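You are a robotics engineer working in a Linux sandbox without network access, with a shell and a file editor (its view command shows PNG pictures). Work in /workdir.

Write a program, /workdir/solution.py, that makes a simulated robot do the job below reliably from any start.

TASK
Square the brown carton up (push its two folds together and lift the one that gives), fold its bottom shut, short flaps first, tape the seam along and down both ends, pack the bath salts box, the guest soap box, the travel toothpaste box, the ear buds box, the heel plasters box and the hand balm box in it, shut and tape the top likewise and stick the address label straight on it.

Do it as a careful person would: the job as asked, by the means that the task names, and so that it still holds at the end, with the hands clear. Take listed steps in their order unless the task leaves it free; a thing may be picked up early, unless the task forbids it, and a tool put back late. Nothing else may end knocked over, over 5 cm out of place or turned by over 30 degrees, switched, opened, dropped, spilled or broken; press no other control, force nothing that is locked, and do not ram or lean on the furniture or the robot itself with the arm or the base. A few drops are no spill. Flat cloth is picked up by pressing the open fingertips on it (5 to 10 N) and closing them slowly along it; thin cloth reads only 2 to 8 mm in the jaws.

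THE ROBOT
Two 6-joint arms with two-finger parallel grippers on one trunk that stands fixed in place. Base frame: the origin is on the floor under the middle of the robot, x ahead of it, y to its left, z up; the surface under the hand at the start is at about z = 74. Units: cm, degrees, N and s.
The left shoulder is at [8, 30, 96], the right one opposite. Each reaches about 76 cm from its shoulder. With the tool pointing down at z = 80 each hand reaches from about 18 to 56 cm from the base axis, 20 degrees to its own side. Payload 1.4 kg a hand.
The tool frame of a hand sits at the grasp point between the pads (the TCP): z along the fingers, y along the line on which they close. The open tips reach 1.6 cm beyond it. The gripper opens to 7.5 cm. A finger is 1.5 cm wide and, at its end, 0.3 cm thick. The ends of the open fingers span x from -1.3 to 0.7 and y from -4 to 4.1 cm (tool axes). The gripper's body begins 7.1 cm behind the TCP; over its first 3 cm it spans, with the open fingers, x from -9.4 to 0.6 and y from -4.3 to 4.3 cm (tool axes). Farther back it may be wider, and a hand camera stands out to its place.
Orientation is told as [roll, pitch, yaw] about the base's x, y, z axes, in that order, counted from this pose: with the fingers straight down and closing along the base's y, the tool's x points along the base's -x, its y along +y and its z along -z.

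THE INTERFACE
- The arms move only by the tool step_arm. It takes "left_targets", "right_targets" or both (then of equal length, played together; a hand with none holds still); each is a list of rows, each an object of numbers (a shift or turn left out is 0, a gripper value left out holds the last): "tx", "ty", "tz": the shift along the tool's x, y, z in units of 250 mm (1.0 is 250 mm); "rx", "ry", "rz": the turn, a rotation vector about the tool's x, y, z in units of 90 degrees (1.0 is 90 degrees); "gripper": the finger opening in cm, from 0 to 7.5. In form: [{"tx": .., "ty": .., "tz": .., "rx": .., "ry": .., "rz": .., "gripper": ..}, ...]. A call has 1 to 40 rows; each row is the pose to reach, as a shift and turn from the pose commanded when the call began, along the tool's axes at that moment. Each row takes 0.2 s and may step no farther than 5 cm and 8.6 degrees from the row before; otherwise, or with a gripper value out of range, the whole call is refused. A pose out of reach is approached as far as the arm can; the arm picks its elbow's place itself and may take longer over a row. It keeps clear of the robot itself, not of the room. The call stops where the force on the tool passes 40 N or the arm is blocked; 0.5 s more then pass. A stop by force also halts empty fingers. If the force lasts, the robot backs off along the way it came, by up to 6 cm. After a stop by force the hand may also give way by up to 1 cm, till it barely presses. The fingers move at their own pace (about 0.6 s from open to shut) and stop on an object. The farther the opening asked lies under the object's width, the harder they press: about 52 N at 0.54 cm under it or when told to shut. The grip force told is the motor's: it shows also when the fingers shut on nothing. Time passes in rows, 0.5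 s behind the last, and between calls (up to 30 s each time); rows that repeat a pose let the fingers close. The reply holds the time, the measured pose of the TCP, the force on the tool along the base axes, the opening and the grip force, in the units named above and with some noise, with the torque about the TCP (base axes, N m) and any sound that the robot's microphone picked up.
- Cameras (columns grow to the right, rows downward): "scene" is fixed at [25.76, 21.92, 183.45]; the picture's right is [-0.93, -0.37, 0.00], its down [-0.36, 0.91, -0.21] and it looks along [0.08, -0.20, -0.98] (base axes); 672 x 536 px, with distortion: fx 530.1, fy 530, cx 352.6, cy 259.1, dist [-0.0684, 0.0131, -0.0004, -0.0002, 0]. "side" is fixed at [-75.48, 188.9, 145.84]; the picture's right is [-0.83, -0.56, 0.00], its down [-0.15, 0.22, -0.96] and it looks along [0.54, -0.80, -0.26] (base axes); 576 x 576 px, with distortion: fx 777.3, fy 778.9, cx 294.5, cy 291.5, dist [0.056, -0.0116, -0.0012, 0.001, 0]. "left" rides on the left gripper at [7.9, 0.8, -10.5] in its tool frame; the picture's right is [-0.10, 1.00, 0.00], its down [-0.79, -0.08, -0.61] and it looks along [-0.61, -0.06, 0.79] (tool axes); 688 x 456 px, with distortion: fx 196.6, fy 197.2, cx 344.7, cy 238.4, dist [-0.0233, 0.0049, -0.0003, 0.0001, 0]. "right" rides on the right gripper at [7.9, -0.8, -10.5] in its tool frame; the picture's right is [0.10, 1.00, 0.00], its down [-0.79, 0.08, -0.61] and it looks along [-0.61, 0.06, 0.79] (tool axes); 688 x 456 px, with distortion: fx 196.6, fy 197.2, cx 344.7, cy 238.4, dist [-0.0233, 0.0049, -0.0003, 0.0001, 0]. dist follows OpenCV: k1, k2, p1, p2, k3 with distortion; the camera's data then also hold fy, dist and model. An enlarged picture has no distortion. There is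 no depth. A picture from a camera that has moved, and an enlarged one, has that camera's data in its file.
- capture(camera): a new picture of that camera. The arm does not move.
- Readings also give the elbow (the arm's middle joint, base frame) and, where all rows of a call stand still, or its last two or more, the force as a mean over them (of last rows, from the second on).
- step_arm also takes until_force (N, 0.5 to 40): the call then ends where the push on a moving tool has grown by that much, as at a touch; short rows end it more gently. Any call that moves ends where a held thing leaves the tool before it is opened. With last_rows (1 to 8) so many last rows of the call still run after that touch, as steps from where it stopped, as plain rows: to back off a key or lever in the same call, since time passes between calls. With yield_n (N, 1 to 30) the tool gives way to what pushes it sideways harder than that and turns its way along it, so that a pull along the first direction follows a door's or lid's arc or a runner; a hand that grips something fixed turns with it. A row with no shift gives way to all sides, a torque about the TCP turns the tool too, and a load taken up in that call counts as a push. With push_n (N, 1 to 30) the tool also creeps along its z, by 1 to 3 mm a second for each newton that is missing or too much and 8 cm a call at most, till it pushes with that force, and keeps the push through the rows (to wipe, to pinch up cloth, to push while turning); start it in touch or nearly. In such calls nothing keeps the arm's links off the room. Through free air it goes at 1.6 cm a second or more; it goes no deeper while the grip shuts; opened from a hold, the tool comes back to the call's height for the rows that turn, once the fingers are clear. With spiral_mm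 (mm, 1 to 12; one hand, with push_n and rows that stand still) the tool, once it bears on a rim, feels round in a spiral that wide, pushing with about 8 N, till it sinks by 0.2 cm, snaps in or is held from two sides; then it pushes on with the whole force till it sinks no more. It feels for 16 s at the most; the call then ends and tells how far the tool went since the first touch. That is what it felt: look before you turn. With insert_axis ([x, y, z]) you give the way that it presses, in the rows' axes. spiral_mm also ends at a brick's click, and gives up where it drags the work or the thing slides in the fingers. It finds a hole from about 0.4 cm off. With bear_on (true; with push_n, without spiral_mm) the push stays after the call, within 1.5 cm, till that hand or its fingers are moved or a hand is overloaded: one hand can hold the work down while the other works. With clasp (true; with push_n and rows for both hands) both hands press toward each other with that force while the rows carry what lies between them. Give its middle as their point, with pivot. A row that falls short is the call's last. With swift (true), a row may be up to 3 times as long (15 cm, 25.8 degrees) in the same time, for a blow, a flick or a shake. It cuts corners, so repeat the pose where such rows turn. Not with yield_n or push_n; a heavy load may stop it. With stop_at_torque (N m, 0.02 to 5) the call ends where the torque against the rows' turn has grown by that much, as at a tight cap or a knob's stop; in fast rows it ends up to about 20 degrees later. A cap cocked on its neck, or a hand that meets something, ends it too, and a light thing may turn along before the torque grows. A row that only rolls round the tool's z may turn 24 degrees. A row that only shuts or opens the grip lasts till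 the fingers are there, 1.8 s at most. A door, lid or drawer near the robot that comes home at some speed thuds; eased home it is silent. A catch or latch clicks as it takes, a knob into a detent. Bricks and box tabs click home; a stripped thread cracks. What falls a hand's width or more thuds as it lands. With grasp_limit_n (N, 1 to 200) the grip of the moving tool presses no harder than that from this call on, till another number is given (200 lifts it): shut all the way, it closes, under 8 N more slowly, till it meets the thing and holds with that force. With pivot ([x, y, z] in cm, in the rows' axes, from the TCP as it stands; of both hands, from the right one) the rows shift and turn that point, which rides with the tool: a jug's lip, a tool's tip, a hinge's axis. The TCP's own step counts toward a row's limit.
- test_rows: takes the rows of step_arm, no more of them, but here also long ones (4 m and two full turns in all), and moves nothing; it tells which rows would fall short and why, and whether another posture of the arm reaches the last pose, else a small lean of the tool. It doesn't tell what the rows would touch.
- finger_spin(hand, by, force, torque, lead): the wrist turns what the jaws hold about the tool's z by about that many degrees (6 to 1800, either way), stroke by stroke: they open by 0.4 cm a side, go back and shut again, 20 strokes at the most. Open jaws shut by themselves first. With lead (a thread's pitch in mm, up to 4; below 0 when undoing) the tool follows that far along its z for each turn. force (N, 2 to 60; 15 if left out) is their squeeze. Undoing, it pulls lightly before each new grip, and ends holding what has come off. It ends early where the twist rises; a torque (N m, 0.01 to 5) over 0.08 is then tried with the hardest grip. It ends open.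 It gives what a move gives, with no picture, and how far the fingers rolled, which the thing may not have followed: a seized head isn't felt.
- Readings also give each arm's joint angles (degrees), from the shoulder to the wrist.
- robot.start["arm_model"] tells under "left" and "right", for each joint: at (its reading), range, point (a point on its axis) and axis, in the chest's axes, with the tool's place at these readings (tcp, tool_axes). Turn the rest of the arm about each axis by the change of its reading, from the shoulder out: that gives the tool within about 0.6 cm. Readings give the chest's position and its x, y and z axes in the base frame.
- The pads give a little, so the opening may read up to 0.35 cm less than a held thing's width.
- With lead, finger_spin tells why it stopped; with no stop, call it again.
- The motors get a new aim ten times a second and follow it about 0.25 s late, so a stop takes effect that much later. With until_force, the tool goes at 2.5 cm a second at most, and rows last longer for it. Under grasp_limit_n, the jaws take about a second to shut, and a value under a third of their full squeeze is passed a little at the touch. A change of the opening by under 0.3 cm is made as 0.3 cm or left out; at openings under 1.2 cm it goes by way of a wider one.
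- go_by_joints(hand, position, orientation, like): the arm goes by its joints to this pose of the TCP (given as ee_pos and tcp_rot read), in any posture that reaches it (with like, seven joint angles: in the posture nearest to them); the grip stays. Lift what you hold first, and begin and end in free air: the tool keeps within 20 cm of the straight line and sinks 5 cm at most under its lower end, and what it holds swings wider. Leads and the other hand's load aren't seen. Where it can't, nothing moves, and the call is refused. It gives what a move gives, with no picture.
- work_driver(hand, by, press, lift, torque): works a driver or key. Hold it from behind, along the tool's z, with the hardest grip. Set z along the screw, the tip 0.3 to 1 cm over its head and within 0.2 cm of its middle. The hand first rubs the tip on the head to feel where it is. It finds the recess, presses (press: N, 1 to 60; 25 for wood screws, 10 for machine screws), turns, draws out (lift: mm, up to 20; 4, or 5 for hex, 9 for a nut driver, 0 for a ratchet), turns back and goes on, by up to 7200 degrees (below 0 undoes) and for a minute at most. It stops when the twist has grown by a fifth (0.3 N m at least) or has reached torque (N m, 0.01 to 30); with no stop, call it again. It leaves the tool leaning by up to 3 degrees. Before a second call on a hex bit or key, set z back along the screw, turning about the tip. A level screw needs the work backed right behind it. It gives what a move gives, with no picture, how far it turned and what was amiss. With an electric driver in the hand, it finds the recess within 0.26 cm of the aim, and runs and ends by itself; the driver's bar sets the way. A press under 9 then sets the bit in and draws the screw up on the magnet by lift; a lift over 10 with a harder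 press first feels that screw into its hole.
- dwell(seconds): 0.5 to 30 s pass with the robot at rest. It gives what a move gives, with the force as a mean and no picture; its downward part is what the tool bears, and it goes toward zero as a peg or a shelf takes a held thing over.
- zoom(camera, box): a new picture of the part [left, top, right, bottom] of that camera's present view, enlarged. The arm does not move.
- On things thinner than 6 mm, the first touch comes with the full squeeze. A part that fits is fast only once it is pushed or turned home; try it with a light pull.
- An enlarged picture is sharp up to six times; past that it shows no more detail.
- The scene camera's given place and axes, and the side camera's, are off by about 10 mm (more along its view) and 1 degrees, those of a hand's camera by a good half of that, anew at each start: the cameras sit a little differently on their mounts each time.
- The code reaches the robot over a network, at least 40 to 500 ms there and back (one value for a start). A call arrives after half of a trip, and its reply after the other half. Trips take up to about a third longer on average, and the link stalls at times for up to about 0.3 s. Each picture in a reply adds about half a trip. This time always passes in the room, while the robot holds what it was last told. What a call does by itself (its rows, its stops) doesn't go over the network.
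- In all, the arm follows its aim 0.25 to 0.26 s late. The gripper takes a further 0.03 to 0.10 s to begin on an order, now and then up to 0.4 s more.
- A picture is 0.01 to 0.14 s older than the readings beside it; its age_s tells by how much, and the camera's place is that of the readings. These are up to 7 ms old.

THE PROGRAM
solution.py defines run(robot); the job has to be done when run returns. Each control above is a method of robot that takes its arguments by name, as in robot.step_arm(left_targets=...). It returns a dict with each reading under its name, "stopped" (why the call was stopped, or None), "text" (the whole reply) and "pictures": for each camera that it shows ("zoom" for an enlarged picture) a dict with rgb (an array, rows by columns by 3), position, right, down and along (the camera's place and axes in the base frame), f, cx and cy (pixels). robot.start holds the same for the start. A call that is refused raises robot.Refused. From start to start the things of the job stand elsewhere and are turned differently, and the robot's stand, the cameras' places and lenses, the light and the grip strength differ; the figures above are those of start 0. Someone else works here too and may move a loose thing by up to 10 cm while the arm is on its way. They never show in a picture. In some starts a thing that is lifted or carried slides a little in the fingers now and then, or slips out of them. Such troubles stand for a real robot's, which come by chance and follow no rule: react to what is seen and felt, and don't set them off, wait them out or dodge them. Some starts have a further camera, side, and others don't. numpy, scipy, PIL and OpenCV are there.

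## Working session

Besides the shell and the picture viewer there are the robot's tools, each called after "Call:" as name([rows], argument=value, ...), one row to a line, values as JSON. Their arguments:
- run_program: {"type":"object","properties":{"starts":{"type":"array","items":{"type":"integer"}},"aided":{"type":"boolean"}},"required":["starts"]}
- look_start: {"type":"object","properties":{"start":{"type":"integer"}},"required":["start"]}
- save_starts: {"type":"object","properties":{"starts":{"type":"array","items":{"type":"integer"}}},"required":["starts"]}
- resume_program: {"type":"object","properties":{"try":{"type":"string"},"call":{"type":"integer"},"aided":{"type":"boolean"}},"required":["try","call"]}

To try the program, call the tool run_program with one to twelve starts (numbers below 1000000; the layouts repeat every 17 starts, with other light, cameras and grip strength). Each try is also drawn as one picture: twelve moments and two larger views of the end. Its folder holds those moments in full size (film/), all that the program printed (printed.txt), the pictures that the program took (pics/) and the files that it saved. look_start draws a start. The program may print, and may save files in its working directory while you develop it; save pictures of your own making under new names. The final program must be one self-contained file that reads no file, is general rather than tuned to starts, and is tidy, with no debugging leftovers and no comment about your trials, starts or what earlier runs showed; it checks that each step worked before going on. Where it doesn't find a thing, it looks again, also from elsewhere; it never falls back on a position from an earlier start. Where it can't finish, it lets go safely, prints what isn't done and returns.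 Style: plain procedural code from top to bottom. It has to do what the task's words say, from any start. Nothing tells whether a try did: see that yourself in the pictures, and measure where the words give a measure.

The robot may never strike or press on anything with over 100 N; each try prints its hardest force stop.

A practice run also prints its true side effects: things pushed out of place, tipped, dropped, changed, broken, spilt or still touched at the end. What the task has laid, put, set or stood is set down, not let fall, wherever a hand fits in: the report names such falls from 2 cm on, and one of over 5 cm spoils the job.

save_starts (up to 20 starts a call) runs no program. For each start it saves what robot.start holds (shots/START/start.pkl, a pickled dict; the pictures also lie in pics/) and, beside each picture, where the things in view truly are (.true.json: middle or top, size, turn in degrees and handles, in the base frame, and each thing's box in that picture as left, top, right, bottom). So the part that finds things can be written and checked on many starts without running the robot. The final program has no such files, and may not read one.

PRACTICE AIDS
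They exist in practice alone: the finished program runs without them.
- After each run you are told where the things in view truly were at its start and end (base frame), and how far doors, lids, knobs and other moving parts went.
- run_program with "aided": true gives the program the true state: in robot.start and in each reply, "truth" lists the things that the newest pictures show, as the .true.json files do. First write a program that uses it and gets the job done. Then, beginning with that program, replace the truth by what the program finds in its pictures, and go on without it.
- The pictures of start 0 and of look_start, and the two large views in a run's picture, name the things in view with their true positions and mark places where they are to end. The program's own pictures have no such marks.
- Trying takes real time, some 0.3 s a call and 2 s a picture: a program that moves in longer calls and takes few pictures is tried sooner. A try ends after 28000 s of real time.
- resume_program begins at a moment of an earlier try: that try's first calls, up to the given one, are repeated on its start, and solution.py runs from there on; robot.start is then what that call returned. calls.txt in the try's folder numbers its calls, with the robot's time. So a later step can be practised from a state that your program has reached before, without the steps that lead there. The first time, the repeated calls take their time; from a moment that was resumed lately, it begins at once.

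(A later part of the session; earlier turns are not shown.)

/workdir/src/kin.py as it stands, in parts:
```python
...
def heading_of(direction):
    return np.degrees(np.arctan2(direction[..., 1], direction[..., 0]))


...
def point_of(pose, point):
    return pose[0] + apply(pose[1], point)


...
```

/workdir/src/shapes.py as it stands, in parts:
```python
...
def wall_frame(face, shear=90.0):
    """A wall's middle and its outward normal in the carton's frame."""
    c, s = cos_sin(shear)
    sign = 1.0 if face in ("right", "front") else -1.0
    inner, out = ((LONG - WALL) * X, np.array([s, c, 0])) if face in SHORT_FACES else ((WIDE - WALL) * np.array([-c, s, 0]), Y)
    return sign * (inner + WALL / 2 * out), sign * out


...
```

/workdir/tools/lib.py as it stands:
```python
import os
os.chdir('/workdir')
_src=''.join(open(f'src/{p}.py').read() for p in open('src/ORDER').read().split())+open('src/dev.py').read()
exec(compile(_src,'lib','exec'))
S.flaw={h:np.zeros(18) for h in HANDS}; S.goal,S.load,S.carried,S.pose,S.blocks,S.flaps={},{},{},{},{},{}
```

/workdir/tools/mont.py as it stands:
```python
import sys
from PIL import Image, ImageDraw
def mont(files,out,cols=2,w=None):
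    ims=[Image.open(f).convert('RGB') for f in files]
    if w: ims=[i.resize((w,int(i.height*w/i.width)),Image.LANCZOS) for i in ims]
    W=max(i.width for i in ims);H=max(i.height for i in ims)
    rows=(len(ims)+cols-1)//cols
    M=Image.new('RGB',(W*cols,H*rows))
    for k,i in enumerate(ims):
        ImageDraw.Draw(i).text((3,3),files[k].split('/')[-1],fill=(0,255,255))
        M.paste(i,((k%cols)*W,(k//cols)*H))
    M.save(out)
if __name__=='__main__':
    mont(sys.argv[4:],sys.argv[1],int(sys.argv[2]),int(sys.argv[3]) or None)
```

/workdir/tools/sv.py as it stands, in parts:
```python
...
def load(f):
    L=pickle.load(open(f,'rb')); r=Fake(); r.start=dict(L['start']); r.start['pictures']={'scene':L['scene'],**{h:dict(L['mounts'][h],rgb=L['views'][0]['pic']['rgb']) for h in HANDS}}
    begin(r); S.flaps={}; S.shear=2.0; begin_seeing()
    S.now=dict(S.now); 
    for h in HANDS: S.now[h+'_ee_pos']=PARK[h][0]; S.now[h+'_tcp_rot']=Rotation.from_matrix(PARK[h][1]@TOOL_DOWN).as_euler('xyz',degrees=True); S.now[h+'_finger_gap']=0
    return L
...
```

```bash
cd /workdir && cat src/tape.py src/pack.py
```

```text
# ---------------------------------------------------------------- the tape gun

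# The gun's frame: x from the handle to the roll, y to the blade's side, z up as it lies.
ROLLER, ROLL, ROLLER_RADIUS = vec(14.17, -5.05, 0), vec(3.6, 0.9, 0), 1.2
GUN_WEIGHT, GUN_CENTRE = 4.3, vec(3, -0.5, 0)
GUN_BODY = np.array([(*(ROLL + 3.4 * toward(a) + z * Z), 2.0) for a in range(0, 360, 40) for z in (-1, 1)]
                    + [(x, -1.7, -0.6, 1.6) for x in (-14, -11.5, -9, -6.5, -4)])
GUN_NOSE = np.array([(*(ROLLER + z * Z), ROLLER_RADIUS) for z in (-1.6, 0, 1.6)] + [(11.5, -3.2, -2, 1.2), (9.5, -2.2, -2, 1.6)])
GUN_BLOCKS = [block((-9, -1.7, -0.6), (6.4, 1.1, 1.6)), block(ROLL, (5.2, 5.2, 2.9)), block((12, -3.7, 0), (3.4, 2.6, 2.9))]


def gun_axes(travel, tilt):
    """The gun upright over its roller, its handle tilted ahead by an angle."""
    c, s = cos_sin(vec(tilt))
    return axes_of(-s * travel - c * Z, s * Z - c * travel, np.cross(Z, travel))


def roller_spot(end, along, down):
    """The roller's middle when it lies at a distance along the seam and below its place on top of the carton."""
    return S.pose["carton"][0] + along * seam_direction() + (HIGH + WALL / 2 + ROLLER_RADIUS - down) * Z


def holding_gun(grip, roller, axes):
    return compose((roller - axes @ ROLLER, axes), grip)


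GUN_GRIPS = {"plain": (vec(-6, -1.7, -0.6), aim(0, 20)), "reversed": (vec(-6, -1.7, -0.6), aim(0, 10, 180))}


def note_gun(pose):
    S.pose["gun"], S.blocks["gun"] = pose, blocks_at(pose, GUN_BLOCKS)


def take_gun(grip):
    """Take the gun by its handle and raise it a little."""
    pose = compose(S.pose["gun"], grip)
    fingers(right=5.5)
    go("right", shifted(pose, -6 * pose[1][:, 2]))
    move(right=[pose], step=1.0, hold=1)
    fingers(5, right=0)
    del S.blocks["gun"]
    S.carried["right"] = moved(np.vstack([GUN_BODY, GUN_NOSE]), invert(grip))
    S.load["right"] = GUN_WEIGHT, point_of(invert(grip), GUN_CENTRE)
    move(right=[shifted(pose, 2.5 * Z)], step=1.0)


def lay_gun(grip, target):
    pose = compose(target, grip)
    go("right", shifted(pose, 2.5 * Z))
    move(right=[pose], step=0.6)
    del S.load["right"], S.carried["right"]
    move(right=[pose], hold=1)
    fingers(right=5.5)
    move(right=[shifted(pose, -6 * pose[1][:, 2])])
    note_gun(target)


def straddle(along, lean):
    """The left hand's pose with a fingertip on each long flap."""
    R = aim(heading_of(-seam_direction()), lean)
    return roller_spot(None, along, ROLLER_RADIUS - 0.5) - R @ TIP_BALL, R


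def rolling(along, down, tilt, push=np.zeros(3)):
    """The right hand's pose with the gun's roller at a place on the seam, where it exerts a force."""
    grip = GUN_GRIPS["reversed"]
    return placed(roller_spot(None, along, down), gun_axes(seam_direction(), tilt) @ grip[1], point_of(invert(grip), ROLLER), push)


END_WALL = LONG + ROLLER_RADIUS
LAST_WALL = ((9.5, 0, 30), (END_WALL + 1, -1, 55), (END_WALL, 7, 55), (END_WALL, 7, 35))


def gun_and_arm(pose):
    local = np.vstack([hand_balls(2.2), moved(np.vstack([GUN_BODY, GUN_NOSE]), invert(GUN_GRIPS["reversed"]))])
    return body_balls("right", pose, local)


def plan_hold():
    """The left hand's pose that presses on the carton's top while the gun works on the last wall, and its margin."""
    rival = np.vstack([gun_and_arm(rolling(*stage)) for stage in LAST_WALL])
    heading, lean, along = grid(range(-130, -50, 10), (36, 46, 56), (-4, 0, 4))
    R = aim(heading, lean)
    poses = roller_spot(None, along[:, None], ROLLER_RADIUS - 0.5) + 5 * np.cross(seam_direction(), Z) - R @ TIP_BALL, R
    margins = margin("left", poses, hand_balls(0, 1.0), room(*CARTON_PARTS), rival)
    k = np.argmax(margins)
    return margins[k], pick(poses, k), along[k]


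def hold_flaps_down(end):
    """Press both long flaps shut with the left hand, a finger on each."""
    pose, aside = straddle(6, 50), np.cross(seam_direction(), Z)
    fingers(left=7.5)
    go("left", shifted(pose, 7 * Z + 0.8 * aside))
    move([with_tip(shifted(pose, 3.5 * Z + 0.8 * aside), -4 * Z), with_tip(shifted(pose, 1.5 * Z), -10 * Z), with_tip(pose, -20 * Z)], step=0.7)
    note_flaps(LONG_FACES, end, 90.0)


def tape_seam():
    """Roll tape up the first end wall, along the seam and down the last wall, and cut it there."""
    ahead, down = 6 * seam_direction(), -6 * Z
    go("right", rolling(-END_WALL - 2.5, 4.2, 10))
    move(right=[rolling(-END_WALL, 4.2, 10), rolling(-END_WALL, 4.2, 10, ahead)], step=0.6, hold=3); gt('press')
    move(right=[rolling(-END_WALL, 2.2, 10, ahead), rolling(-END_WALL, 2.2, 10)], step=0.6); gt('up')
    move(right=[rolling(-END_WALL - 0.5, -1, 10), rolling(-10.2, -1, 10), rolling(-10.2, 0, 10)], step=0.6, hold=1); gt('over')
    move(right=[rolling(-10.2, 0, 10, down), rolling(1, 0, 10, down)], step=0.6); gt('half')
    pose = straddle(6, 50)
    move([pose, shifted(pose, 3 * Z + 2 * seam_direction())], step=1.0)
    fingers(left=0)
    go("left", (vec(35, 35, 105), aim(-10, 30)))
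    move(right=[rolling(9.5, 0, 30, down)], step=0.6); gt('9.5')
    checkpoint('top')
    last_wall()


def last_wall():
    ahead, down = 6 * seam_direction(), -6 * Z
    least, pose, *_ = plan_hold(); print('hold', least, _, desc('left', pose))
    go("left", shifted(pose, 3 * Z))
    move([pose, with_tip(pose, -22 * Z)], step=0.8)
    move(right=[rolling(9.5, 0, 30), rolling(10, -1, 35), rolling(END_WALL + 1, -1, 55), rolling(END_WALL + 1, 2.4, 55), rolling(END_WALL, 2.4, 55)], step=0.7); gt('wall')
    move(right=[rolling(END_WALL, 2.4, 55, -ahead)], step=0.5, hold=1); gt('press')
    move(right=[rolling(END_WALL, 7.2, 55, -ahead)], step=0.5, hold=1); gt('down'); snap('a', roller_spot(None, 8, 3), 35)
    checkpoint('down')
    for tilt in (48, 41, 34, 27):
        move(right=[rolling(END_WALL, 7.2, tilt, -ahead)], step=0.5, hold=1); gt(tilt)
    move(right=[rolling(END_WALL + 1, 7.2, 27), rolling(END_WALL + 4, 5, 27), rolling(END_WALL + 2, -8, 20)], step=1.0); gt('off')
    move([pose, shifted(pose, 4 * Z)])


# ---------------------------------------------------------------- moving and packing the boxes

# Each box's size, and its slot in the order of packing: x, y, the height of what lies under it, and its turn.
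# Tall boxes stay near the middle, clear of the short flaps as these swing in.
BOXES = {"heel plasters box": ((7.5, 5.0, 2.4), (7.0, 3.5, 0.0, 0)),
         "travel toothpaste box": ((11.5, 3.4, 2.8), (-4.8, -3.1, 0.0, 0)),
         "guest soap box": ((8.2, 5.2, 3.0), (6.5, -2.3, 0.0, 0)),
         "bath salts box": ((8.8, 5.2, 4.0), (-1.1, 3.5, 0.0, 0)),
         "hand balm box": ((5.6, 4.8, 4.0), (-0.7, -4.3, 2.8, 0)),
         "ear buds box": ((7.8, 4.8, 3.8), (-0.5, 2.9, 4.0, 90))}
FLOOR, RELEASE_HEIGHT, BOX_SQUEEZE = -4.5, 1.2, 14


def box_size(name):
    return np.array(BOXES[name][0])


def box_block(name, pose):
    return block(pose[0], box_size(name) / 2, pose[1])


def note_box(name, pose):
    S.pose[name], S.blocks[name] = pose, [box_block(name, pose)]


def box_balls(name):
    """Balls along a box's edges, in its own frame."""
    half = box_size(name) / 2 - 0.3
    steps = vec(*grid(np.linspace(-1, 1, 7), (-1, 0, 1), (-1, 1)))
    return np.array([(*(step * half), 0.3) for step in steps if (abs(step) == 1).sum() > 1])


def box_grips(name):
    """Ways to hold a box from above, in its own frame: anywhere along it, leaning, and across either side that fits."""
    length, width, height = box_size(name)
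    place, lean, yaw = grid(np.linspace(-1, 1, 7), range(-72, 73, 6), range(0, 360, 180 if length > 6 else 90))
    R = aim(yaw, lean)
    tip = toward(yaw) * (place * (np.where(yaw % 180, width, length) / 2 - 1.5))[:, None] + (height / 2 - 1.4) * Z
    return tip - R @ TIP, R


def grip_width(name, grip):
    return abs(grip[1][..., 1]) @ box_size(name)


def swayed(pose, grips, yaws, tilts):
    """The box's poses when it is turned a little about the grip, as the jaws will set it straight, and what that costs."""
    yaw, tilt = grid(yaws, tilts)
    across = axes_of(np.cross(grips[1][:, :, 1], Z), grips[1][:, :, 1], Z)[:, None]
    R = across @ turn(Z, yaw) @ turn(X, tilt) @ transposed(across)
    pivot = point_of(grips, TIP)[:, None] * (1, 1, 0)
    return compose(pose, (pivot - apply(R, pivot), R)), abs(yaw) / 45 + abs(tilt) / 25


def best_of_each(poses, scores):
    chosen = np.arange(len(scores)), scores.argmax(1)
    return pick(poses, chosen), scores[chosen]


def table_options(hand, name, pose, grips, yaws=(0,), tilts=(0,)):
    """For each grip the hand's best pose at a box on the table, and its score."""
    boxes, cost = swayed(pose, grips, yaws, tilts)
    poses = compose(boxes, (grips[0][:, None], grips[1][:, None]))
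    local = hand_balls(7.0)
    margins = np.minimum.reduce([margin(hand, poses, local, room(name)[1:]), slack(hand, shifted(poses, 4 * Z)) / 6 + 0.5])
    fine = margins > -1
    balls = moved(local, pick(poses, fine))
    margins[fine] = np.minimum.reduce([margins[fine], 0.8 + clearance(balls, [TABLE_TOP]), 1.0 + 2 * clearance(balls, [box_block(name, pose)])])
    # Where the jaws meet the box askew, both have to land well short of its ends.
    seen = compose(invert(pose), poses)
    skew = np.minimum(abs(seen[1][..., :2, 1]).min(-1), 0.7)
    lengthwise = abs(np.cross(grips[1][:, :, 1], Z))
    to_end = (lengthwise * (box_size(name) / 2 - abs(point_of(grips, TIP)))).sum(-1)[:, None]
    short = 1.4 + grip_width(name, grips)[:, None] / 2 * skew / np.sqrt(1 - skew ** 2) - to_end
    return best_of_each(poses, np.minimum(margins, 1.5) - cost - 4 * np.maximum(short, 0))


def deck():
    """The open carton's frame for packing: at its floor, x to the robot's right."""
    along = -seam_direction()
    return S.pose["carton"][0] + FLOOR * Z, axes_of(along, np.cross(Z, along), Z)


def slot_pose(name, above=0.0):
    x, y, z, yaw = BOXES[name][1]
    return compose(deck(), (vec(x, y, z + above + box_size(name)[2] / 2), turn(Z, yaw)))


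def shaft(*without):
    """The room's blocks, with the open carton's walls and flaps made thick outward."""
    rim = HIGH + FLAP - FLOOR
    walls = [block(side * (inner + 1.2) + rim / 2 * Z, (LONG + WIDE - inner + 1) * (1 - abs(side) - Z) + 1.2 * abs(side) + rim / 2 * Z)
             for axis, inner in ((X, LONG - WALL), (Y, WIDE - WALL)) for side in (axis, -axis)]
    return room(*CARTON_PARTS, *without) + blocks_at(deck(), walls)


def slot_options(name, grips):
    """For each grip the right hand's best pose to let go of a box in its slot, and its score."""
    boxes, cost = swayed(slot_pose(name, RELEASE_HEIGHT), grips, (0,), range(-24, 25, 3))
    poses = compose(boxes, (grips[0][:, None], grips[1][:, None]))
    margins = np.minimum(margin("right", poses, hand_balls(grip_width(name, grips).max() + 0.7), shaft(name)),
                         slack("right", shifted(poses, 5 * Z)) / 6 + 0.5)
    return best_of_each(poses, np.minimum(margins, 1.5) - 0.2 * cost - 0.03 * norm(grips[0][:, None, :2]))


def way_out(pose, local, blocks, height):
    """Poses that take the right hand up out of the carton, each where it has most room."""
    rng, path = np.random.default_rng(0), [pose[:2]]
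    shifts, spins = rng.normal(0, 0.45, (300, 3)) * (1, 1, 0), rng.normal(0, 0.055, (300, 3))
    while path[-1][0][2] < height:
        options = path[-1][0] + 1.2 * Z + shifts, from_rotvec(spins) @ path[-1][1]
        margins = margin("right", options, local, blocks)
        path.append(pick(options, np.argmax(np.minimum(margins, 2.5) - 0.1 * norm(shifts) - norm(spins))))
    return path


def take_box(hand, name, pose, grip):
    fingers(**{hand: 7.0})
    go(hand, shifted(pose, 4 * Z))
    move(**{hand: [pose]}, step=1.0, hold=1); show('at', [hand])
    fingers(7, **{hand: 0}, grasp_limit_n=BOX_SQUEEZE)
    del S.blocks[name]
    S.carried[hand] = moved(box_balls(name), invert(grip))
    move(**{hand: [shifted(pose, 4 * Z)]}, step=1.0, hold=1); show('up', [hand]); print(S.now[hand + '_grip_force'])


def let_go(hand, name, pose, opening):
    fingers(**{hand: opening}, grasp_limit_n=200)
    del S.carried[hand]
    note_box(name, pose)


def plan_shift(name, targets):
    """The hand, grip, poses and target with which a box is best taken to one of some places on the table, and the score."""
    grips, plans = box_grips(name), []
    for hand in HANDS:
        takes, scores = table_options(hand, name, S.pose[name], grips, (0, -12, 12, -24, 24, -36, 36), (0, -10, 10, -20, 20, -30, 30))
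        best = np.argsort(-scores)[:40]
        for target, worth in targets if scores.max() > -1.5 else ():
            sets, also = table_options(hand, name, target, pick(grips, best))
            total = scores[best] + np.minimum(also, worth) + 3 * np.minimum(also, 0.5)
            k = total.argmax()
            plans.append((total[k], hand, pick(grips, best[k]), pick(takes, best[k]), pick(sets, k), target, scores[best[k]], also[k], worth))
    return max(plans, key=lambda plan: plan[0])


def shift_box(name, targets):
    _, hand, grip, taking, setting, target, *info = plan_shift(name, targets)
    print('shift', name, hand, np.round(info, 1), desc(hand, taking), desc(hand, setting), target[0])
    take_box(hand, name, taking, grip)
    go(hand, shifted(setting, 3 * Z))
    move(**{hand: [with_tip(setting, -1.5 * Z)]}, step=0.8, hold=1)
    let_go(hand, name, target, 7.0)
    lift(4 * Z, hand)
    return hand


def lying(name, x, y, yaw):
    return vec(x, y, TABLE + box_size(name)[2] / 2), turn(Z, yaw)


def plan_packing(name, pose, grips, releases, scores):
    """The grip and the poses with which the right hand best takes a box from a pose to its slot, and what that loses."""
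    plans = []
    for half_turn in (0, 180):
        takes, also = table_options("right", name, (pose[0], pose[1] @ turn(Z, half_turn)), grips)
        total = 3 * (scores - scores.max()) + np.minimum(also - 1.0, 0) + 1.0
        k = total.argmax()
        plans.append((total[k], pick(grips, k), pick(takes, k), pick(releases, k)))
    return max(plans, key=lambda plan: plan[0])


def slot_choices(name):
    grips = box_grips(name)
    releases, scores = slot_options(name, grips)
    best = np.argsort(-scores)[:30]
    return pick(grips, best), pick(releases, best), scores[best]


def staging_places(name, choices):
    places = [lying(name, *place) for place in zip(*grid((40, 44, 48), (3, 7, 11), range(0, 180, 20)))]
    places = [place for place in places if clearance(moved(box_balls(name), place), room(name)[1:]) > 1.5]
    return [(place, plan_packing(name, place, *choices)[0]) for place in places]


def pack_box(name):
    choices = slot_choices(name)
    if plan_packing(name, S.pose[name], *choices)[0] < 0.5:
        if shift_box(name, staging_places(name, choices)) == "left":
            go("left", (vec(35, 35, 100), aim(0, 20)))
        look(name)
    score, grip, taking, release = plan_packing(name, S.pose[name], *choices)
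    print('pack', name, score.round(1), choices[2][0].round(1), grip[0], desc('right', taking), desc('right', release))
    take_box("right", name, taking, grip)
    rim = S.pose["carton"][0][2] + HIGH + FLAP
    way_in = way_out(release, riding("right"), shaft(), rim + 8)[::-1]
    go("right", way_in[0])
    move(right=way_in[1:], step=1.0, swing=4.0, hold=1); show('in', ['right']); snap(name[:3], S.pose['carton'][0], 35)
    opening = grip_width(name, grip) + 0.7
    let_go("right", name, slot_pose(name), opening)
    move(right=way_out(release, hand_balls(opening), shaft(name), rim + 3)[1:], step=1.5)
```

```bash
cd /workdir && ls -t exp | head -60 | tr '\n' ' '; echo; cat exp/e15.py; for f in 023 031 037 039 050 052 061 064 068 071 072 073 074 075; do ls -d runs/${f}_*; done
```

```text
e53.py e52.py e51.py e50.py e49.py e48.py e47.py e45.py e46.py e44.py e43.py e42.py e41.py e40.py e39.py e38.py e37.py e34.py e36.py e35.py e33.py e32.py e31.py e30.py e29.py e28.py e27.py e26.py e25.py e24.py e23.py e22.py e21.py e20.py e19.py e18.py e17.py e16.py e15.py e14.py e13.py e12.py e11.py e10.py e9.py e8.py e7.py e6.py e5.py e3.py e4.py e2.py e1.py 
def square():
    C,u,v,G=frame(); A0=C-11*u
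    zl=0.2
    RL=G@rpy(-30,-8,0)
    RRf=lambda tilt,lean: G@turn(X,tilt)@turn(Y,-lean)@TOOL_DOWN@turn(Z,-90)
    RR=RRf(15,10); print(RR@X)
    BACK=vec(-1.3,0,1.6)
    A=A0; B=A+22*u
    swing_to('left',tp(A-1.5*u+8*Z,RL)); swing_to('right',tp(B+16.5*u+8*Z,RR,tip=BACK))
    move([tp(A-1.5*u+3*Z,RL)],[tp(B+16.5*u+3*Z,RR,tip=BACK)])
    move([tp(A-1*u+zl*Z,RL,-3*Z),tp(A+zl*Z,RL,6*u-2*Z)],[tp(B+16.5*u+0.2*Z,RR,-2*Z,BACK),tp(B+15*u+0.3*Z,RR,-6*u,BACK)],step=0.7,hold=1); show()
    for th,F,sh,zl,tilt,Fz in ((0,10,0,.2,15,0),(9,12,0,.2,15,0),(9,22,0,.2,15,0),(15,18,0,.2,15,0),(25,12,0,.2,15,0),(35,8,0,.2,13,0),(50,6,0,.2,10,0),(65,5,0,.3,5,0),(85,4,0,.9,0,0),(90,4,7.5,.9,0,0),(105,4,7.5,.6,-5,2),(120,2,7.5,.6,-8,6)):
        A=A0+sh*u; B=A+22*u
        deep=min(1.5,0.6+th/40)
        K=B+15*(cs(th)[0]*u+cs(th)[1]*Z)+0.9*Z+0.35*cs(th)[1]*u
        RR=RRf(tilt,10+min(th,70)*0.3)
        if th>60: RL=G@rpy(-30-(th-60)/3,-8,0)
        d=unit(A-K); c=BACK+deep*vec(-0.7,0,-1)
        L=tp(A+zl*Z-0.35*cs(th)[1]*u,RL,-F*d*[1,1,0]-2*Z*(th<60)); R_=tp(K,RR,F*d-Fz*Z,c)
        move([L],[R_],step=1); carton_truth(f'{th} {slack("right",R_):.0f} {(aimed("right")[0]-where("right")[0]).round(1)}')
    snap('a',B,50)
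    checkpoint('press')
    move([tp(A+zl*Z+14*unit(Z-u),RL)]); carton_truth('alone')
    for th,Fz in ((130,7),(138,6),(125,4),(110,2),(95,1),(85,0)):
        K=B+15*(cs(th)[0]*u+cs(th)[1]*Z)+0.6*Z+0.35*cs(th)[1]*u
        move(right=[tp(K,RR,-Fz*Z,c)],step=1,hold=1); carton_truth(th)
    move(right=[tp(K+5*u+3*Z,RR,tip=c)]); carton_truth('free')
def main():
    dev_flaw(5)
    play({h:[S.sent[h]]*4 for h in HANDS},{'left':0,'right':0})
    square()
runs/023_start5
runs/031_start5
runs/037_start5
runs/039_start5
runs/050_start5
runs/052_start5
runs/061_start5
runs/064_start5
runs/068_start5
runs/071_start5
runs/072_start5
runs/073_start5
runs/074_start5
runs/075_start5
```

```bash
cd /workdir && grep -n "def frame\|def tp\|def carton_truth" -A12 exp/e1[0-6].py old/* 2>/dev/null | head -70; ls old; cat runs/023_start5/printed.txt | head -50; grep -l "stands" exp/*.py
```

```text
src1
[-0.   -0.97 -0.26]
5 l tip=[50. 14.1 74.2] lag=[ 0.3 0.4 -0. ] F=[0. 5. 1.] gap=0.0
5 r tip=[ 50.2 -23.  74.6] lag=[ 0.1 -0.4 -0.5] F=[-3. -6. 2.] gap=0.0
   T 0 38 [ 0.2 -0.8 -0.6] C [50.3, 3.3, 74.2] yaw -90.0 tilt 0 bbf=0 bw=178 fbf=0 lbf=0 ltf=0 lw=2 rbf=-0
   T 9 39 [ 0.7 -0.8  1. ] C [50.1, 3.3, 74.3] yaw -91.0 tilt 0 bbf=0 bw=178 fbf=0 lbf=0 ltf=0 lw=2 rbf=-0
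   T 9 39 [ 0.8 -1.1  1. ] C [50.1, 3.3, 74.2] yaw -91.0 tilt 0 bbf=0 bw=177 fbf=0 lbf=0 ltf=0 lw=3 rbf=-0
   T 15 40 [ 0.8 -0.9  1. ] C [50.1, 3.3, 74.2] yaw -91.0 tilt 0 bbf=0 bw=171 fbf=0 lbf=0 ltf=0 lw=9 rbf=-0
   T 25 42 [ 0.8 -0.3  1.1] C [50.1, 3.3, 74.5] yaw -91.0 tilt 2 bbf=0 bw=168 fbf=0 lbf=0 ltf=0 lw=12 rbf=-0
   T 35 44 [0.6 0.5 1.2] C [50.2, 3.3, 75.1] yaw -90.0 tilt 5 bbf=0 bw=168 fbf=0 lbf=0 ltf=0 lw=12 rbf=-0
   T 50 48 [0.4 2.1 1. ] C [50.1, 3.5, 76.1] yaw -89.0 tilt 10 bbf=0 bw=168 fbf=0 lbf=0 ltf=0 lw=12 rbf=-0
   T 65 52 [0.6 3.6 1. ] C [50.1, 4.6, 76.7] yaw -90.0 tilt 13 bbf=0 bw=168 fbf=0 lbf=0 ltf=0 lw=12 rbf=-0
   T 85 55 [0.4 0.5 0.1] C [50.2, 5.0, 74.3] yaw -89.0 tilt 1 bbf=0 bw=110 fbf=0 lbf=0 ltf=0 lw=70 rbf=-0
   T 90 50 [-0.6 -0.3 -0.6] C [50.5, -2.8, 74.3] yaw -86.0 tilt 1 bbf=0 bw=100 fbf=0 lbf=0 ltf=0 lw=80 rbf=-0
   T 105 53 [-0.5 -0.8 -1. ] C [50.6, -3.6, 74.3] yaw -85.0 tilt 1 bbf=0 bw=80 fbf=0 lbf=0 ltf=0 lw=100 rbf=-0
   T 120 51 [-0.4 -0.7 -1.3] C [51.1, -3.8, 74.6] yaw -87.0 tilt 2 bbf=0 btf=0 bw=64 lbf=0 ltf=3 lw=116 rbf=-0
== checkpoint press at call 19 t=26.1
   T alone C [51.0, -3.8, 74.2] yaw -87.0 tilt 0 bbf=0 btf=0 bw=60 lbf=0 ltf=1 lw=120 rbf=-0
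   T 130 C [50.9, -5.9, 74.2] yaw -87.0 tilt 0 bbf=0 bw=45 fbf=0 lbf=-0 ltf=1 lw=135 rbf=-0
   T 138 C [50.9, -5.9, 74.2] yaw -87.0 tilt 0 bbf=0 bw=45 fbf=0 lbf=-0 ltf=1 lw=135 rbf=-0
   T 125 C [50.9, -6.9, 74.2] yaw -88.0 tilt 0 bbf=0 bw=45 fbf=0 lbf=-0 ltf=1 lw=135 rbf=-0
   T 110 C [50.6, -8.8, 74.2] yaw -89.0 tilt 0 bbf=0 btf=0 bw=55 lbf=-0 ltf=1 lw=125 rbf=-0
   T 95 C [50.7, -8.9, 74.2] yaw -89.0 tilt 0 bbf=0 btf=0 bw=70 lbf=-0 ltf=1 lw=110 rbf=-0
   T 85 C [50.8, -9.0, 74.2] yaw -88.0 tilt 0 bbf=0 btf=0 bw=81 lbf=-0 ltf=1 lw=99 rbf=-0
   T free C [50.8, -9.0, 74.2] yaw -88.0 tilt 0 bbf=0 btf=0 bw=93 lbf=-0 ltf=1 lw=87 rbf=-0
== checkpoint end at call 27 t=38.8
exp/e22.py
```

```bash
cd /workdir && cat exp/e50.py exp/e51.py exp/e49.py
```

```text
def lab(tag):
    S.robot.truth.pop('address label',None); S.robot.capture(camera='scene'); l=S.robot.truth.get('address label'); print(tag, l and {k:v for k,v in l.items() if k not in ('box','name','size')}); show('',['left'])
def main():
    L=S.pose['label']; hd=heading_of(L[1][:,1])
    S.blocks['feeder']=blocks_at(L,[block((0,3.2,-3.9),(6.5,6.2,3.7))])
    R=aim(hd,78,90)
    P=point_of(L,vec(0,-5.7+1.7,0))-R@vec(-0.3,0,1.6),R
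    print(desc('left',P), slack('left',P))
    fingers(left=3.0)
    go('left',shifted(P,-5*L[1][:,1]))
    move([P],step=0.8,hold=1); settle(left=P); show('at',['left'])
    snap('a',L[0],25,('scene','side','left'))
    fingers(6,left=0); show('shut',['left'])
    checkpoint('pinched')
    move([shifted(P,-3*L[1][:,1]+0.3*Z)],step=0.5,hold=1); lab('3')
    snap('b',L[0],25,('scene','side','left'))
    move([shifted(P,-11*L[1][:,1]+1*Z)],step=0.5,hold=1); lab('11')
    move([shifted(P,-13*L[1][:,1]+8*Z)],step=1,hold=1); lab('up')
    snap('c',L[0]-12*L[1][:,1]+5*Z,30,('scene','side','left'))
    checkpoint('label')
def lab(tag):
    S.robot.truth.pop('address label',None); S.robot.capture(camera='scene'); l=S.robot.truth.get('address label')
    if l: print(tag, (S.T[1].T@(np.array(l['centre'])-S.T[0])).round(1), wrap(l['yaw']-heading_of(S.T[1][:,0]),180).round(), l['tilt'], l['foot_top_z'])
    show('')
def main():
    print(S.robot.truth.get('label feeder'))
    d=-seam_direction(); n=np.cross(Z,d); O=S.pose['carton'][0]+(HIGH+WALL/2)*Z
    S.T=T=O+3.8*n,axes_of(np.cross(d,Z),d,Z)
    hd=heading_of(d); R=aim(hd,80,90)
    P=lambda up,back=0: (point_of(T,vec(0,-4.0-back,up))-R@vec(-0.3,0,1.6),R)
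    print(desc('left',P(1)), slack('left',P(1)))
    S.carried['left']=np.array([(x,0,z,2.0) for x in (-2.5,2.5) for z in (3,6,9)])
    go('left',P(7)); settle(left=P(7)); lab('over')
    move([P(4)],step=0.6,hold=1); lab('4')
    move([P(1.3)],step=0.6,hold=1); lab('1.3'); snap('a',T[0],25)
    del S.carried['left']
    fingers(right=0)
    press,m=best_touch('right',point_of(T,vec(0,2.5,0.5)),Z,body_balls('left',P(1.3),hand_balls(2)))
    print(m,desc('right',press))
    go('right',shifted(press,4*Z))
    move(right=[press,with_tip(press,-12*Z)],step=0.6,hold=2); lab('pressed')
    checkpoint('pressed')
    fingers(left=1.6); lab('open'); snap('b',T[0],25)
    move([P(1.3,4)],step=0.6,hold=1); lab('back'); snap('c',T[0],25)
    move([P(8,6)],step=1)
    move(right=[shifted(press,4*Z)]); lab('free'); snap('d',T[0],25)
    checkpoint('stuck')
def main():
    GUN_GRIPS['reversed']=(vec(-6.5,-1.7,-1.5),GUN_GRIPS['reversed'][1])
    turned=(vec(45.7,-49.8,76.9), turn(Z,62.0))
    lay_gun(GUN_GRIPS['reversed'],turned)
    S.robot.capture(camera='scene'); g=S.robot.truth['red tape gun']; print(g)
    note_gun((np.array(g['centre']),turn(Z,g['yaw'])))
    take_gun(GUN_GRIPS['plain'])
    lay_gun(GUN_GRIPS['plain'],(vec(50.9,-45.2,76.9),turn(Z,5.0)))
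    S.robot.capture(camera='scene'); print(S.robot.truth['red tape gun'])
    park('right')
    checkpoint('back')
    t=seam_direction(); O=S.pose['carton'][0]; n=np.cross(t,Z)
    peek('a','left',O+28*t+14*Z+8*n,O+11.3*t+2*Z,16)
    park('left')
    for d in ((-16,-14,10),(-18,-12,12),(-20,-8,12)):
        peek('b%d'%d[2]+str(d[1]),'right',O+d[0]*t+d[1]*n+d[2]*Z,O-11.3*t+2*Z,16)
    park('right')
    L=S.pose['label']
    peek('c','left',point_of(L,vec(14,-20,6)),point_of(L,vec(0,-4,0)),14)
    peek('d','left',point_of(L,vec(0,-14,18)),point_of(L,vec(0,0,0)),20)
    checkpoint('looked')
```

```bash
cd /workdir && ls old/src1; grep -n "def frame\|def tp\|def carton_truth" -A9 old/src1/* | head -50; cat exp/e22.py; cat runs/031_start5/printed.txt | head -30; cat tools/layouts.py; cat tools/last.sh
```

```text
ORDER
dev.py
kin.py
motion.py
plan.py
shapes.py
old/src1/dev.py:95:def carton_truth(tag="", refresh=True):
old/src1/dev.py-96-    T = S.robot.truth
old/src1/dev.py-97-    out = []
old/src1/dev.py-98-    c = T.get("brown carton")
old/src1/dev.py-99-    if c:
old/src1/dev.py-100-        out.append(f"C {c['centre']} yaw {c['yaw']} tilt {c['tilt']}")
old/src1/dev.py-101-    for k, t in sorted(T.items()):
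old/src1/dev.py-102-        if "now" in t:
old/src1/dev.py-103-            out.append("".join(w[0] for w in k.split()[2:]) + f"={t['now']:.0f}")
old/src1/dev.py-104-    print("   T", tag, " ".join(out))
--
old/src1/dev.py:125:def tp(p, R, F=np.zeros(3), tip=TIP0):
old/src1/dev.py-126-    return placed(np.array(p, float), R, tip, F)
old/src1/dev.py-127-
old/src1/dev.py-128-
old/src1/dev.py-129-def theta():
old/src1/dev.py-130-    T = S.robot.truth
old/src1/dev.py-131-    for k, t in T.items():
old/src1/dev.py-132-        if k.endswith("left wall") or k.endswith("right wall"): return t["now"]
old/src1/dev.py-133-        if k.endswith("back wall"): return round(180 - t["now"], 1)
old/src1/dev.py-134-
--
old/src1/dev.py:156:def frame():
old/src1/dev.py-157-    c=S.robot.truth['brown carton']; C=np.array(c['centre']); C[2]=74
old/src1/dev.py-158-    u=turn(Z,c['yaw'])@X
old/src1/dev.py-159-    return C,u,np.cross(Z,u),turn(Z,c['yaw']+90)
old/src1/dev.py-160-def cs(th): return math.cos(math.radians(th)), math.sin(math.radians(th))
old/src1/dev.py-161-def corner(B,u,th,r=15):
old/src1/dev.py-162-    c,s=cs(th)
old/src1/dev.py-163-    return B+r*(c*u+s*Z)+0.4*Z+0.35*(s*u-c*Z)
old/src1/dev.py-164-
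old/src1/dev.py-165-
def main():
    p,R=where('right'); move(right=[(p+vec(-5,-8,6),R)]); swing_to('right',(vec(15,-58,100),aim(-70,30)))
    tip_over(standing(45,-5,-65,-1)); checkpoint('stands')
    C=box_truth(); O,H=hinges('bottom'); fl('start')
    off=4
    Rs={h:fold_plan(C,h,h,'bottom',(0,45,90,130),-off*0+0) for h in HANDS}
    def P(h,a,r=5.8): return tp(arc(*H[h],r,a),Rs[h](a),tip=TIP)
    for h in HANDS: need(h,[P(h,a) for a in (-25,0,45,90,135)])
    for h in HANDS: p,R=P(h,-30)[:2]; swing_to(h,(p+6*Z,R))
    def both(seq,**k): move(*[[P(h,a) for a in seq] for h in HANDS],**k)
    both([-25]); settle(left=P('left',-25),right=P('right',-25)); fl('ready'); checkpoint('ready')
    for top in (20,45,90,115,140):
        both(list(range(-10,top,15))+[top],step=1.5,hold=2); fl(f'push {top}'); show()
        if top in (90,140): snap(f'a{top}',O+3*Z,50)
        both(range(top,-15,-15),step=1.5,hold=1); fl('back')
    rest(10); fl('10 s')
    snap('b',O+3*Z,50)
32 B before O=[50.8 -9.4 81.7] e1=[ 0.03 -1.   -0.03] e3=[ 1.    0.03 -0.  ] err=0.2 bbf=0 btf=0 bw=93 fbf=0 lbf=-0 ltf=1 lw=87
2.3871836130645194 ('left', 0, -40, 1, 15)
37 B at O=[ 50.4 -12.3  81.3] e1=[ 0.08 -0.99 -0.13] e3=[ 1.    0.08 -0.01] err=1.9 bbf=0 btf=0 bw=111 fbf=0 lbf=0 lw=69 rbf=-0 rw=69
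40 B pinched O=[ 50.1 -12.   81.8] e1=[ 0.08 -0.99 -0.14] e3=[ 0.99  0.09 -0.08] err=2.0 bbf=-9 btf=0 bw=112 fbf=0 lbf=0 lw=68 rbf=-0 rw=68
43 B up O=[46.5 -7.6 87.5] e1=[ 0.32 -0.95 -0.03] e3=[ 0.04  0.04 -1.  ] err=1.5 bbf=-2 btf=0 bw=103 fbf=0 lbf=0 lw=77 rbf=-0
46 B down O=[47.2 -7.6 86.7] e1=[ 0.3  -0.95  0.01] e3=[ 0.   -0.01 -1.  ] err=2.2 bbf=2 bw=110 fbf=0 lbf=0 lw=70 rbf=-0 rw=70
46 l tip=[53.3 -3.3 95.1] lag=[-0.7 0.4 -1.3] F=[ 6. -4. 5.] gap=0.26
46 r tip=[ 15.4 -59.2 98.7] lag=[-0.1 0.2 0.1] F=[ 2. -2. 1.] gap=0.0
51 B free O=[47.2 -7.6 86.6] e1=[ 0.3  -0.95  0.01] e3=[-0.   -0.01 -1.  ] err=2.3 bbf=1 bw=110 fbf=0 lbf=0 lw=70 rbf=-0 rw=70
== checkpoint stands at call 51 t=72.5
55 start bbf=1.3 bw=110.2 fbf=0.0 lbf=0.0 lw=69.8 rbf=-0.0 rw=69.8 [39.6, -8.5, 86.6]
left left 2.4 [-97.  55.   0. -72.  18.   0.]
right right 1.8 [ 66.  45.  10.  92.  15. -10.]
60 ready bbf=1.3 bw=110.2 fbf=0.0 lbf=0.0 lw=69.8 rbf=-0.0 rw=69.8 [39.6, -8.5, 86.6]
== checkpoint ready at call 60 t=84.0
61 push 20 bbf=1.1 bw=116.0 fbf=0.0 lbf=2.9 lw=64.0 rbf=2.9 rw=64.0 [37.1, -12.3, 86.6]
61 l tip=[42.3 0.9 96.9] lag=[ 0.5 -0.5 0. ] F=[-5. 3. -2.] gap=0.0
61 r tip=[ 52. -16.9 97.3] lag=[-0.2 0.6 -0.5] F=[-6. -1. -3.] gap=0.0
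62 back bbf=1.1 bw=116.0 fbf=0.0 lbf=1.4 lw=64.0 rbf=1.5 rw=64.0 [37.1, -12.3, 86.6]
63 push 45 bbf=-0.3 bw=137.1 fbf=0.0 lbf=1.4 lw=42.9 rbf=2.9 rw=42.9 [36.5, -10.3, 86.6]
63 l tip=[42.3 -1.4 96.4] lag=[ 0.6 -0.5 -0.8] F=[-5. 4. -0.] gap=0.0
63 r tip=[ 52.6 -15.  96.9] lag=[-0.9 0.8 -1.3] F=[-5. -2. -1.] gap=0.0
64 back bbf=-0.4 bw=116.6 fbf=0.0 lbf=1.4 lw=63.4 rbf=1.5 rw=63.4 [37.5, -12.1, 86.6]
65 push 90 bbf=0.5 btf=0.1 bw=136.9 fbf=0.0 rbf=1.9 rtf=-0.0 rw=43.1 [35.2, -17.2, 86.6]
65 l tip=[43. -3.4 92.3] lag=[ 0.1 -0.2 -0.7] F=[-6. 5. -1.] gap=0.0
65 r tip=[ 52.1 -12.6 92.8] lag=[-0.7 0.3 -1.2] F=[-5. -3. 0.] gap=0.0
68 back bbf=0.6 bw=116.4 fbf=0.0 lbf=1.2 rbf=1.5 rtf=-0.0 rw=63.6 [36.3, -18.0, 86.6]
69 push 115 bbf=1.1 btf=-0.5 bw=121.9 fbf=0.0 rbf=2.4 rtf=-0.0 rw=58.1 [35.9, -22.0, 86.6]
69 l tip=[43.3 -3.4 91.3] lag=[-0.2 0.1 -2.2] F=[-7. 6. 3.] gap=0.0
69 r tip=[ 53.1 -12.9 91.4] lag=[-1.5 0.1 -2.3] F=[-4. -3. 3.] gap=0.0
import json,glob
def layout(n):
    T={}
    for f in sorted(glob.glob(f'/workdir/shots/{n}/pics/*.true.json')):
        d=json.load(open(f))
        for t in (d if isinstance(d,list) else d.get('things',d.get('truth'))): T.setdefault(t['name'],t)
    return T
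#!/bin/bash
# last.sh cols width pattern : montage of the last run's snapshots
P=$(ls -d /workdir/runs/* | sort -V | tail -1); python3 /workdir/tools/mont.py /workdir/tmp/a.png ${1:-2} ${2:-0} $(ls -tr $P/s_${3:-}*.png | sort -V)
```

```bash
cd /workdir && python3 - <<'E'
exec(open('/workdir/tools/sv.py').read())
for n in range(17):
    fl_,P=pickle.load(open(f'tmp/cal_{n}.pkl','rb'))
    c=point_of(P['carton'],wall_frame('front',2)[0])
    print(n,f"C({c[0]:.0f},{c[1]:.0f},{heading_of(P['carton'][1][:,0]):.0f})",' '.join(f"{k[:2]}({p[0][0]:.0f},{p[0][1]:.0f}"+(f",{heading_of(p[1][:,0]):.0f})" if k in('gun','label') else ')') for k,p in sorted(P.items()) if k!='carton'))
E
```

```text
0 C(40,4,-59) ba(43,26) ea(63,4) gu(32,28) gu(49,-29,-10) ha(27,-25) he(39,44) la(63,34,-90) le(82,-6) tr(60,16)
1 C(49,7,-86) ba(40,49) ea(70,-3) gu(50,40) gu(52,-40,-6) ha(57,-27) he(45,27) la(62,41,-101) le(88,-5) tr(69,15)
2 C(49,-9,-91) ba(40,29) ea(67,-38) gu(37,13) gu(50,-56,-20) ha(43,-39) he(56,15) la(65,18,-81) le(84,-15) tr(67,-0)
3 C(44,1,-86) ba(46,24) ea(66,-11) gu(47,34) gu(56,-36,6) ha(34,-32) he(34,31) la(59,36,-112) le(87,-7) tr(63,9)
4 C(42,0,-63) ba(37,40) ea(61,-28) gu(38,29) gu(50,-44,-2) ha(35,-30) he(53,20) la(61,34,-106) le(87,4) tr(64,16)
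5 C(50,4,-90) ba(52,32) ea(60,-30) gu(44,21) gu(51,-45,4) ha(47,-31) he(54,46) la(70,26,-74) le(89,-11) tr(70,3)
6 C(50,-4,-92) ba(40,28) ea(71,-20) gu(41,15) gu(52,-50,-5) ha(47,-38) he(56,19) la(67,29,-86) le(92,-1) tr(69,15)
7 C(38,9,-78) ba(40,52) ea(63,-14) gu(27,52) gu(47,-38,-5) ha(46,-24) he(32,33) la(55,42,-100) le(80,0) tr(55,24)
8 C(50,-10,-87) ba(38,11) ea(69,-38) gu(51,35) gu(57,-53,9) ha(50,-40) he(69,-13) la(63,26,-65) le(88,-12) tr(65,13)
9 C(41,-9,-97) ba(36,25) ea(59,-33) gu(65,4) gu(57,-55,-19) ha(32,-40) he(36,9) la(59,25,-97) le(85,-15) tr(42,39)
10 C(30,-1,-58) ba(20,41) ea(52,3) gu(32,35) gu(39,-45,12) ha(52,-30) he(23,22) la(46,35,-81) le(73,-1) tr(49,16)
11 C(36,12,-84) ba(34,52) ea(58,4) gu(32,29) gu(45,-36,22) ha(27,-20) he(56,22) la(50,35,-88) le(77,9) tr(34,40)
12 C(49,8,-90) ba(37,27) ea(67,-0) gu(41,49) gu(52,-37,5) ha(70,-23) he(47,24) la(62,38,-89) le(89,0) tr(70,24)
13 C(39,-1,-77) ba(37,37) ea(66,-14) gu(46,25) gu(53,-51,15) ha(48,-34) he(53,39) la(67,26,-119) le(86,-16) tr(65,3)
14 C(47,5,-97) ba(38,40) ea(68,-11) gu(46,24) gu(52,-47,-3) ha(40,-27) he(53,37) la(71,28,-103) le(87,-5) tr(71,7)
15 C(44,8,-93) ba(34,48) ea(67,-3) gu(43,28) gu(46,-42,-0) ha(63,-12) he(43,39) la(56,34,-115) le(85,1) tr(55,50)
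16 C(37,10,-105) ba(35,58) ea(53,-10) gu(26,31) gu(43,-36,9) ha(25,-23) he(28,44) la(45,44,-85) le(72,3) tr(52,30)
```

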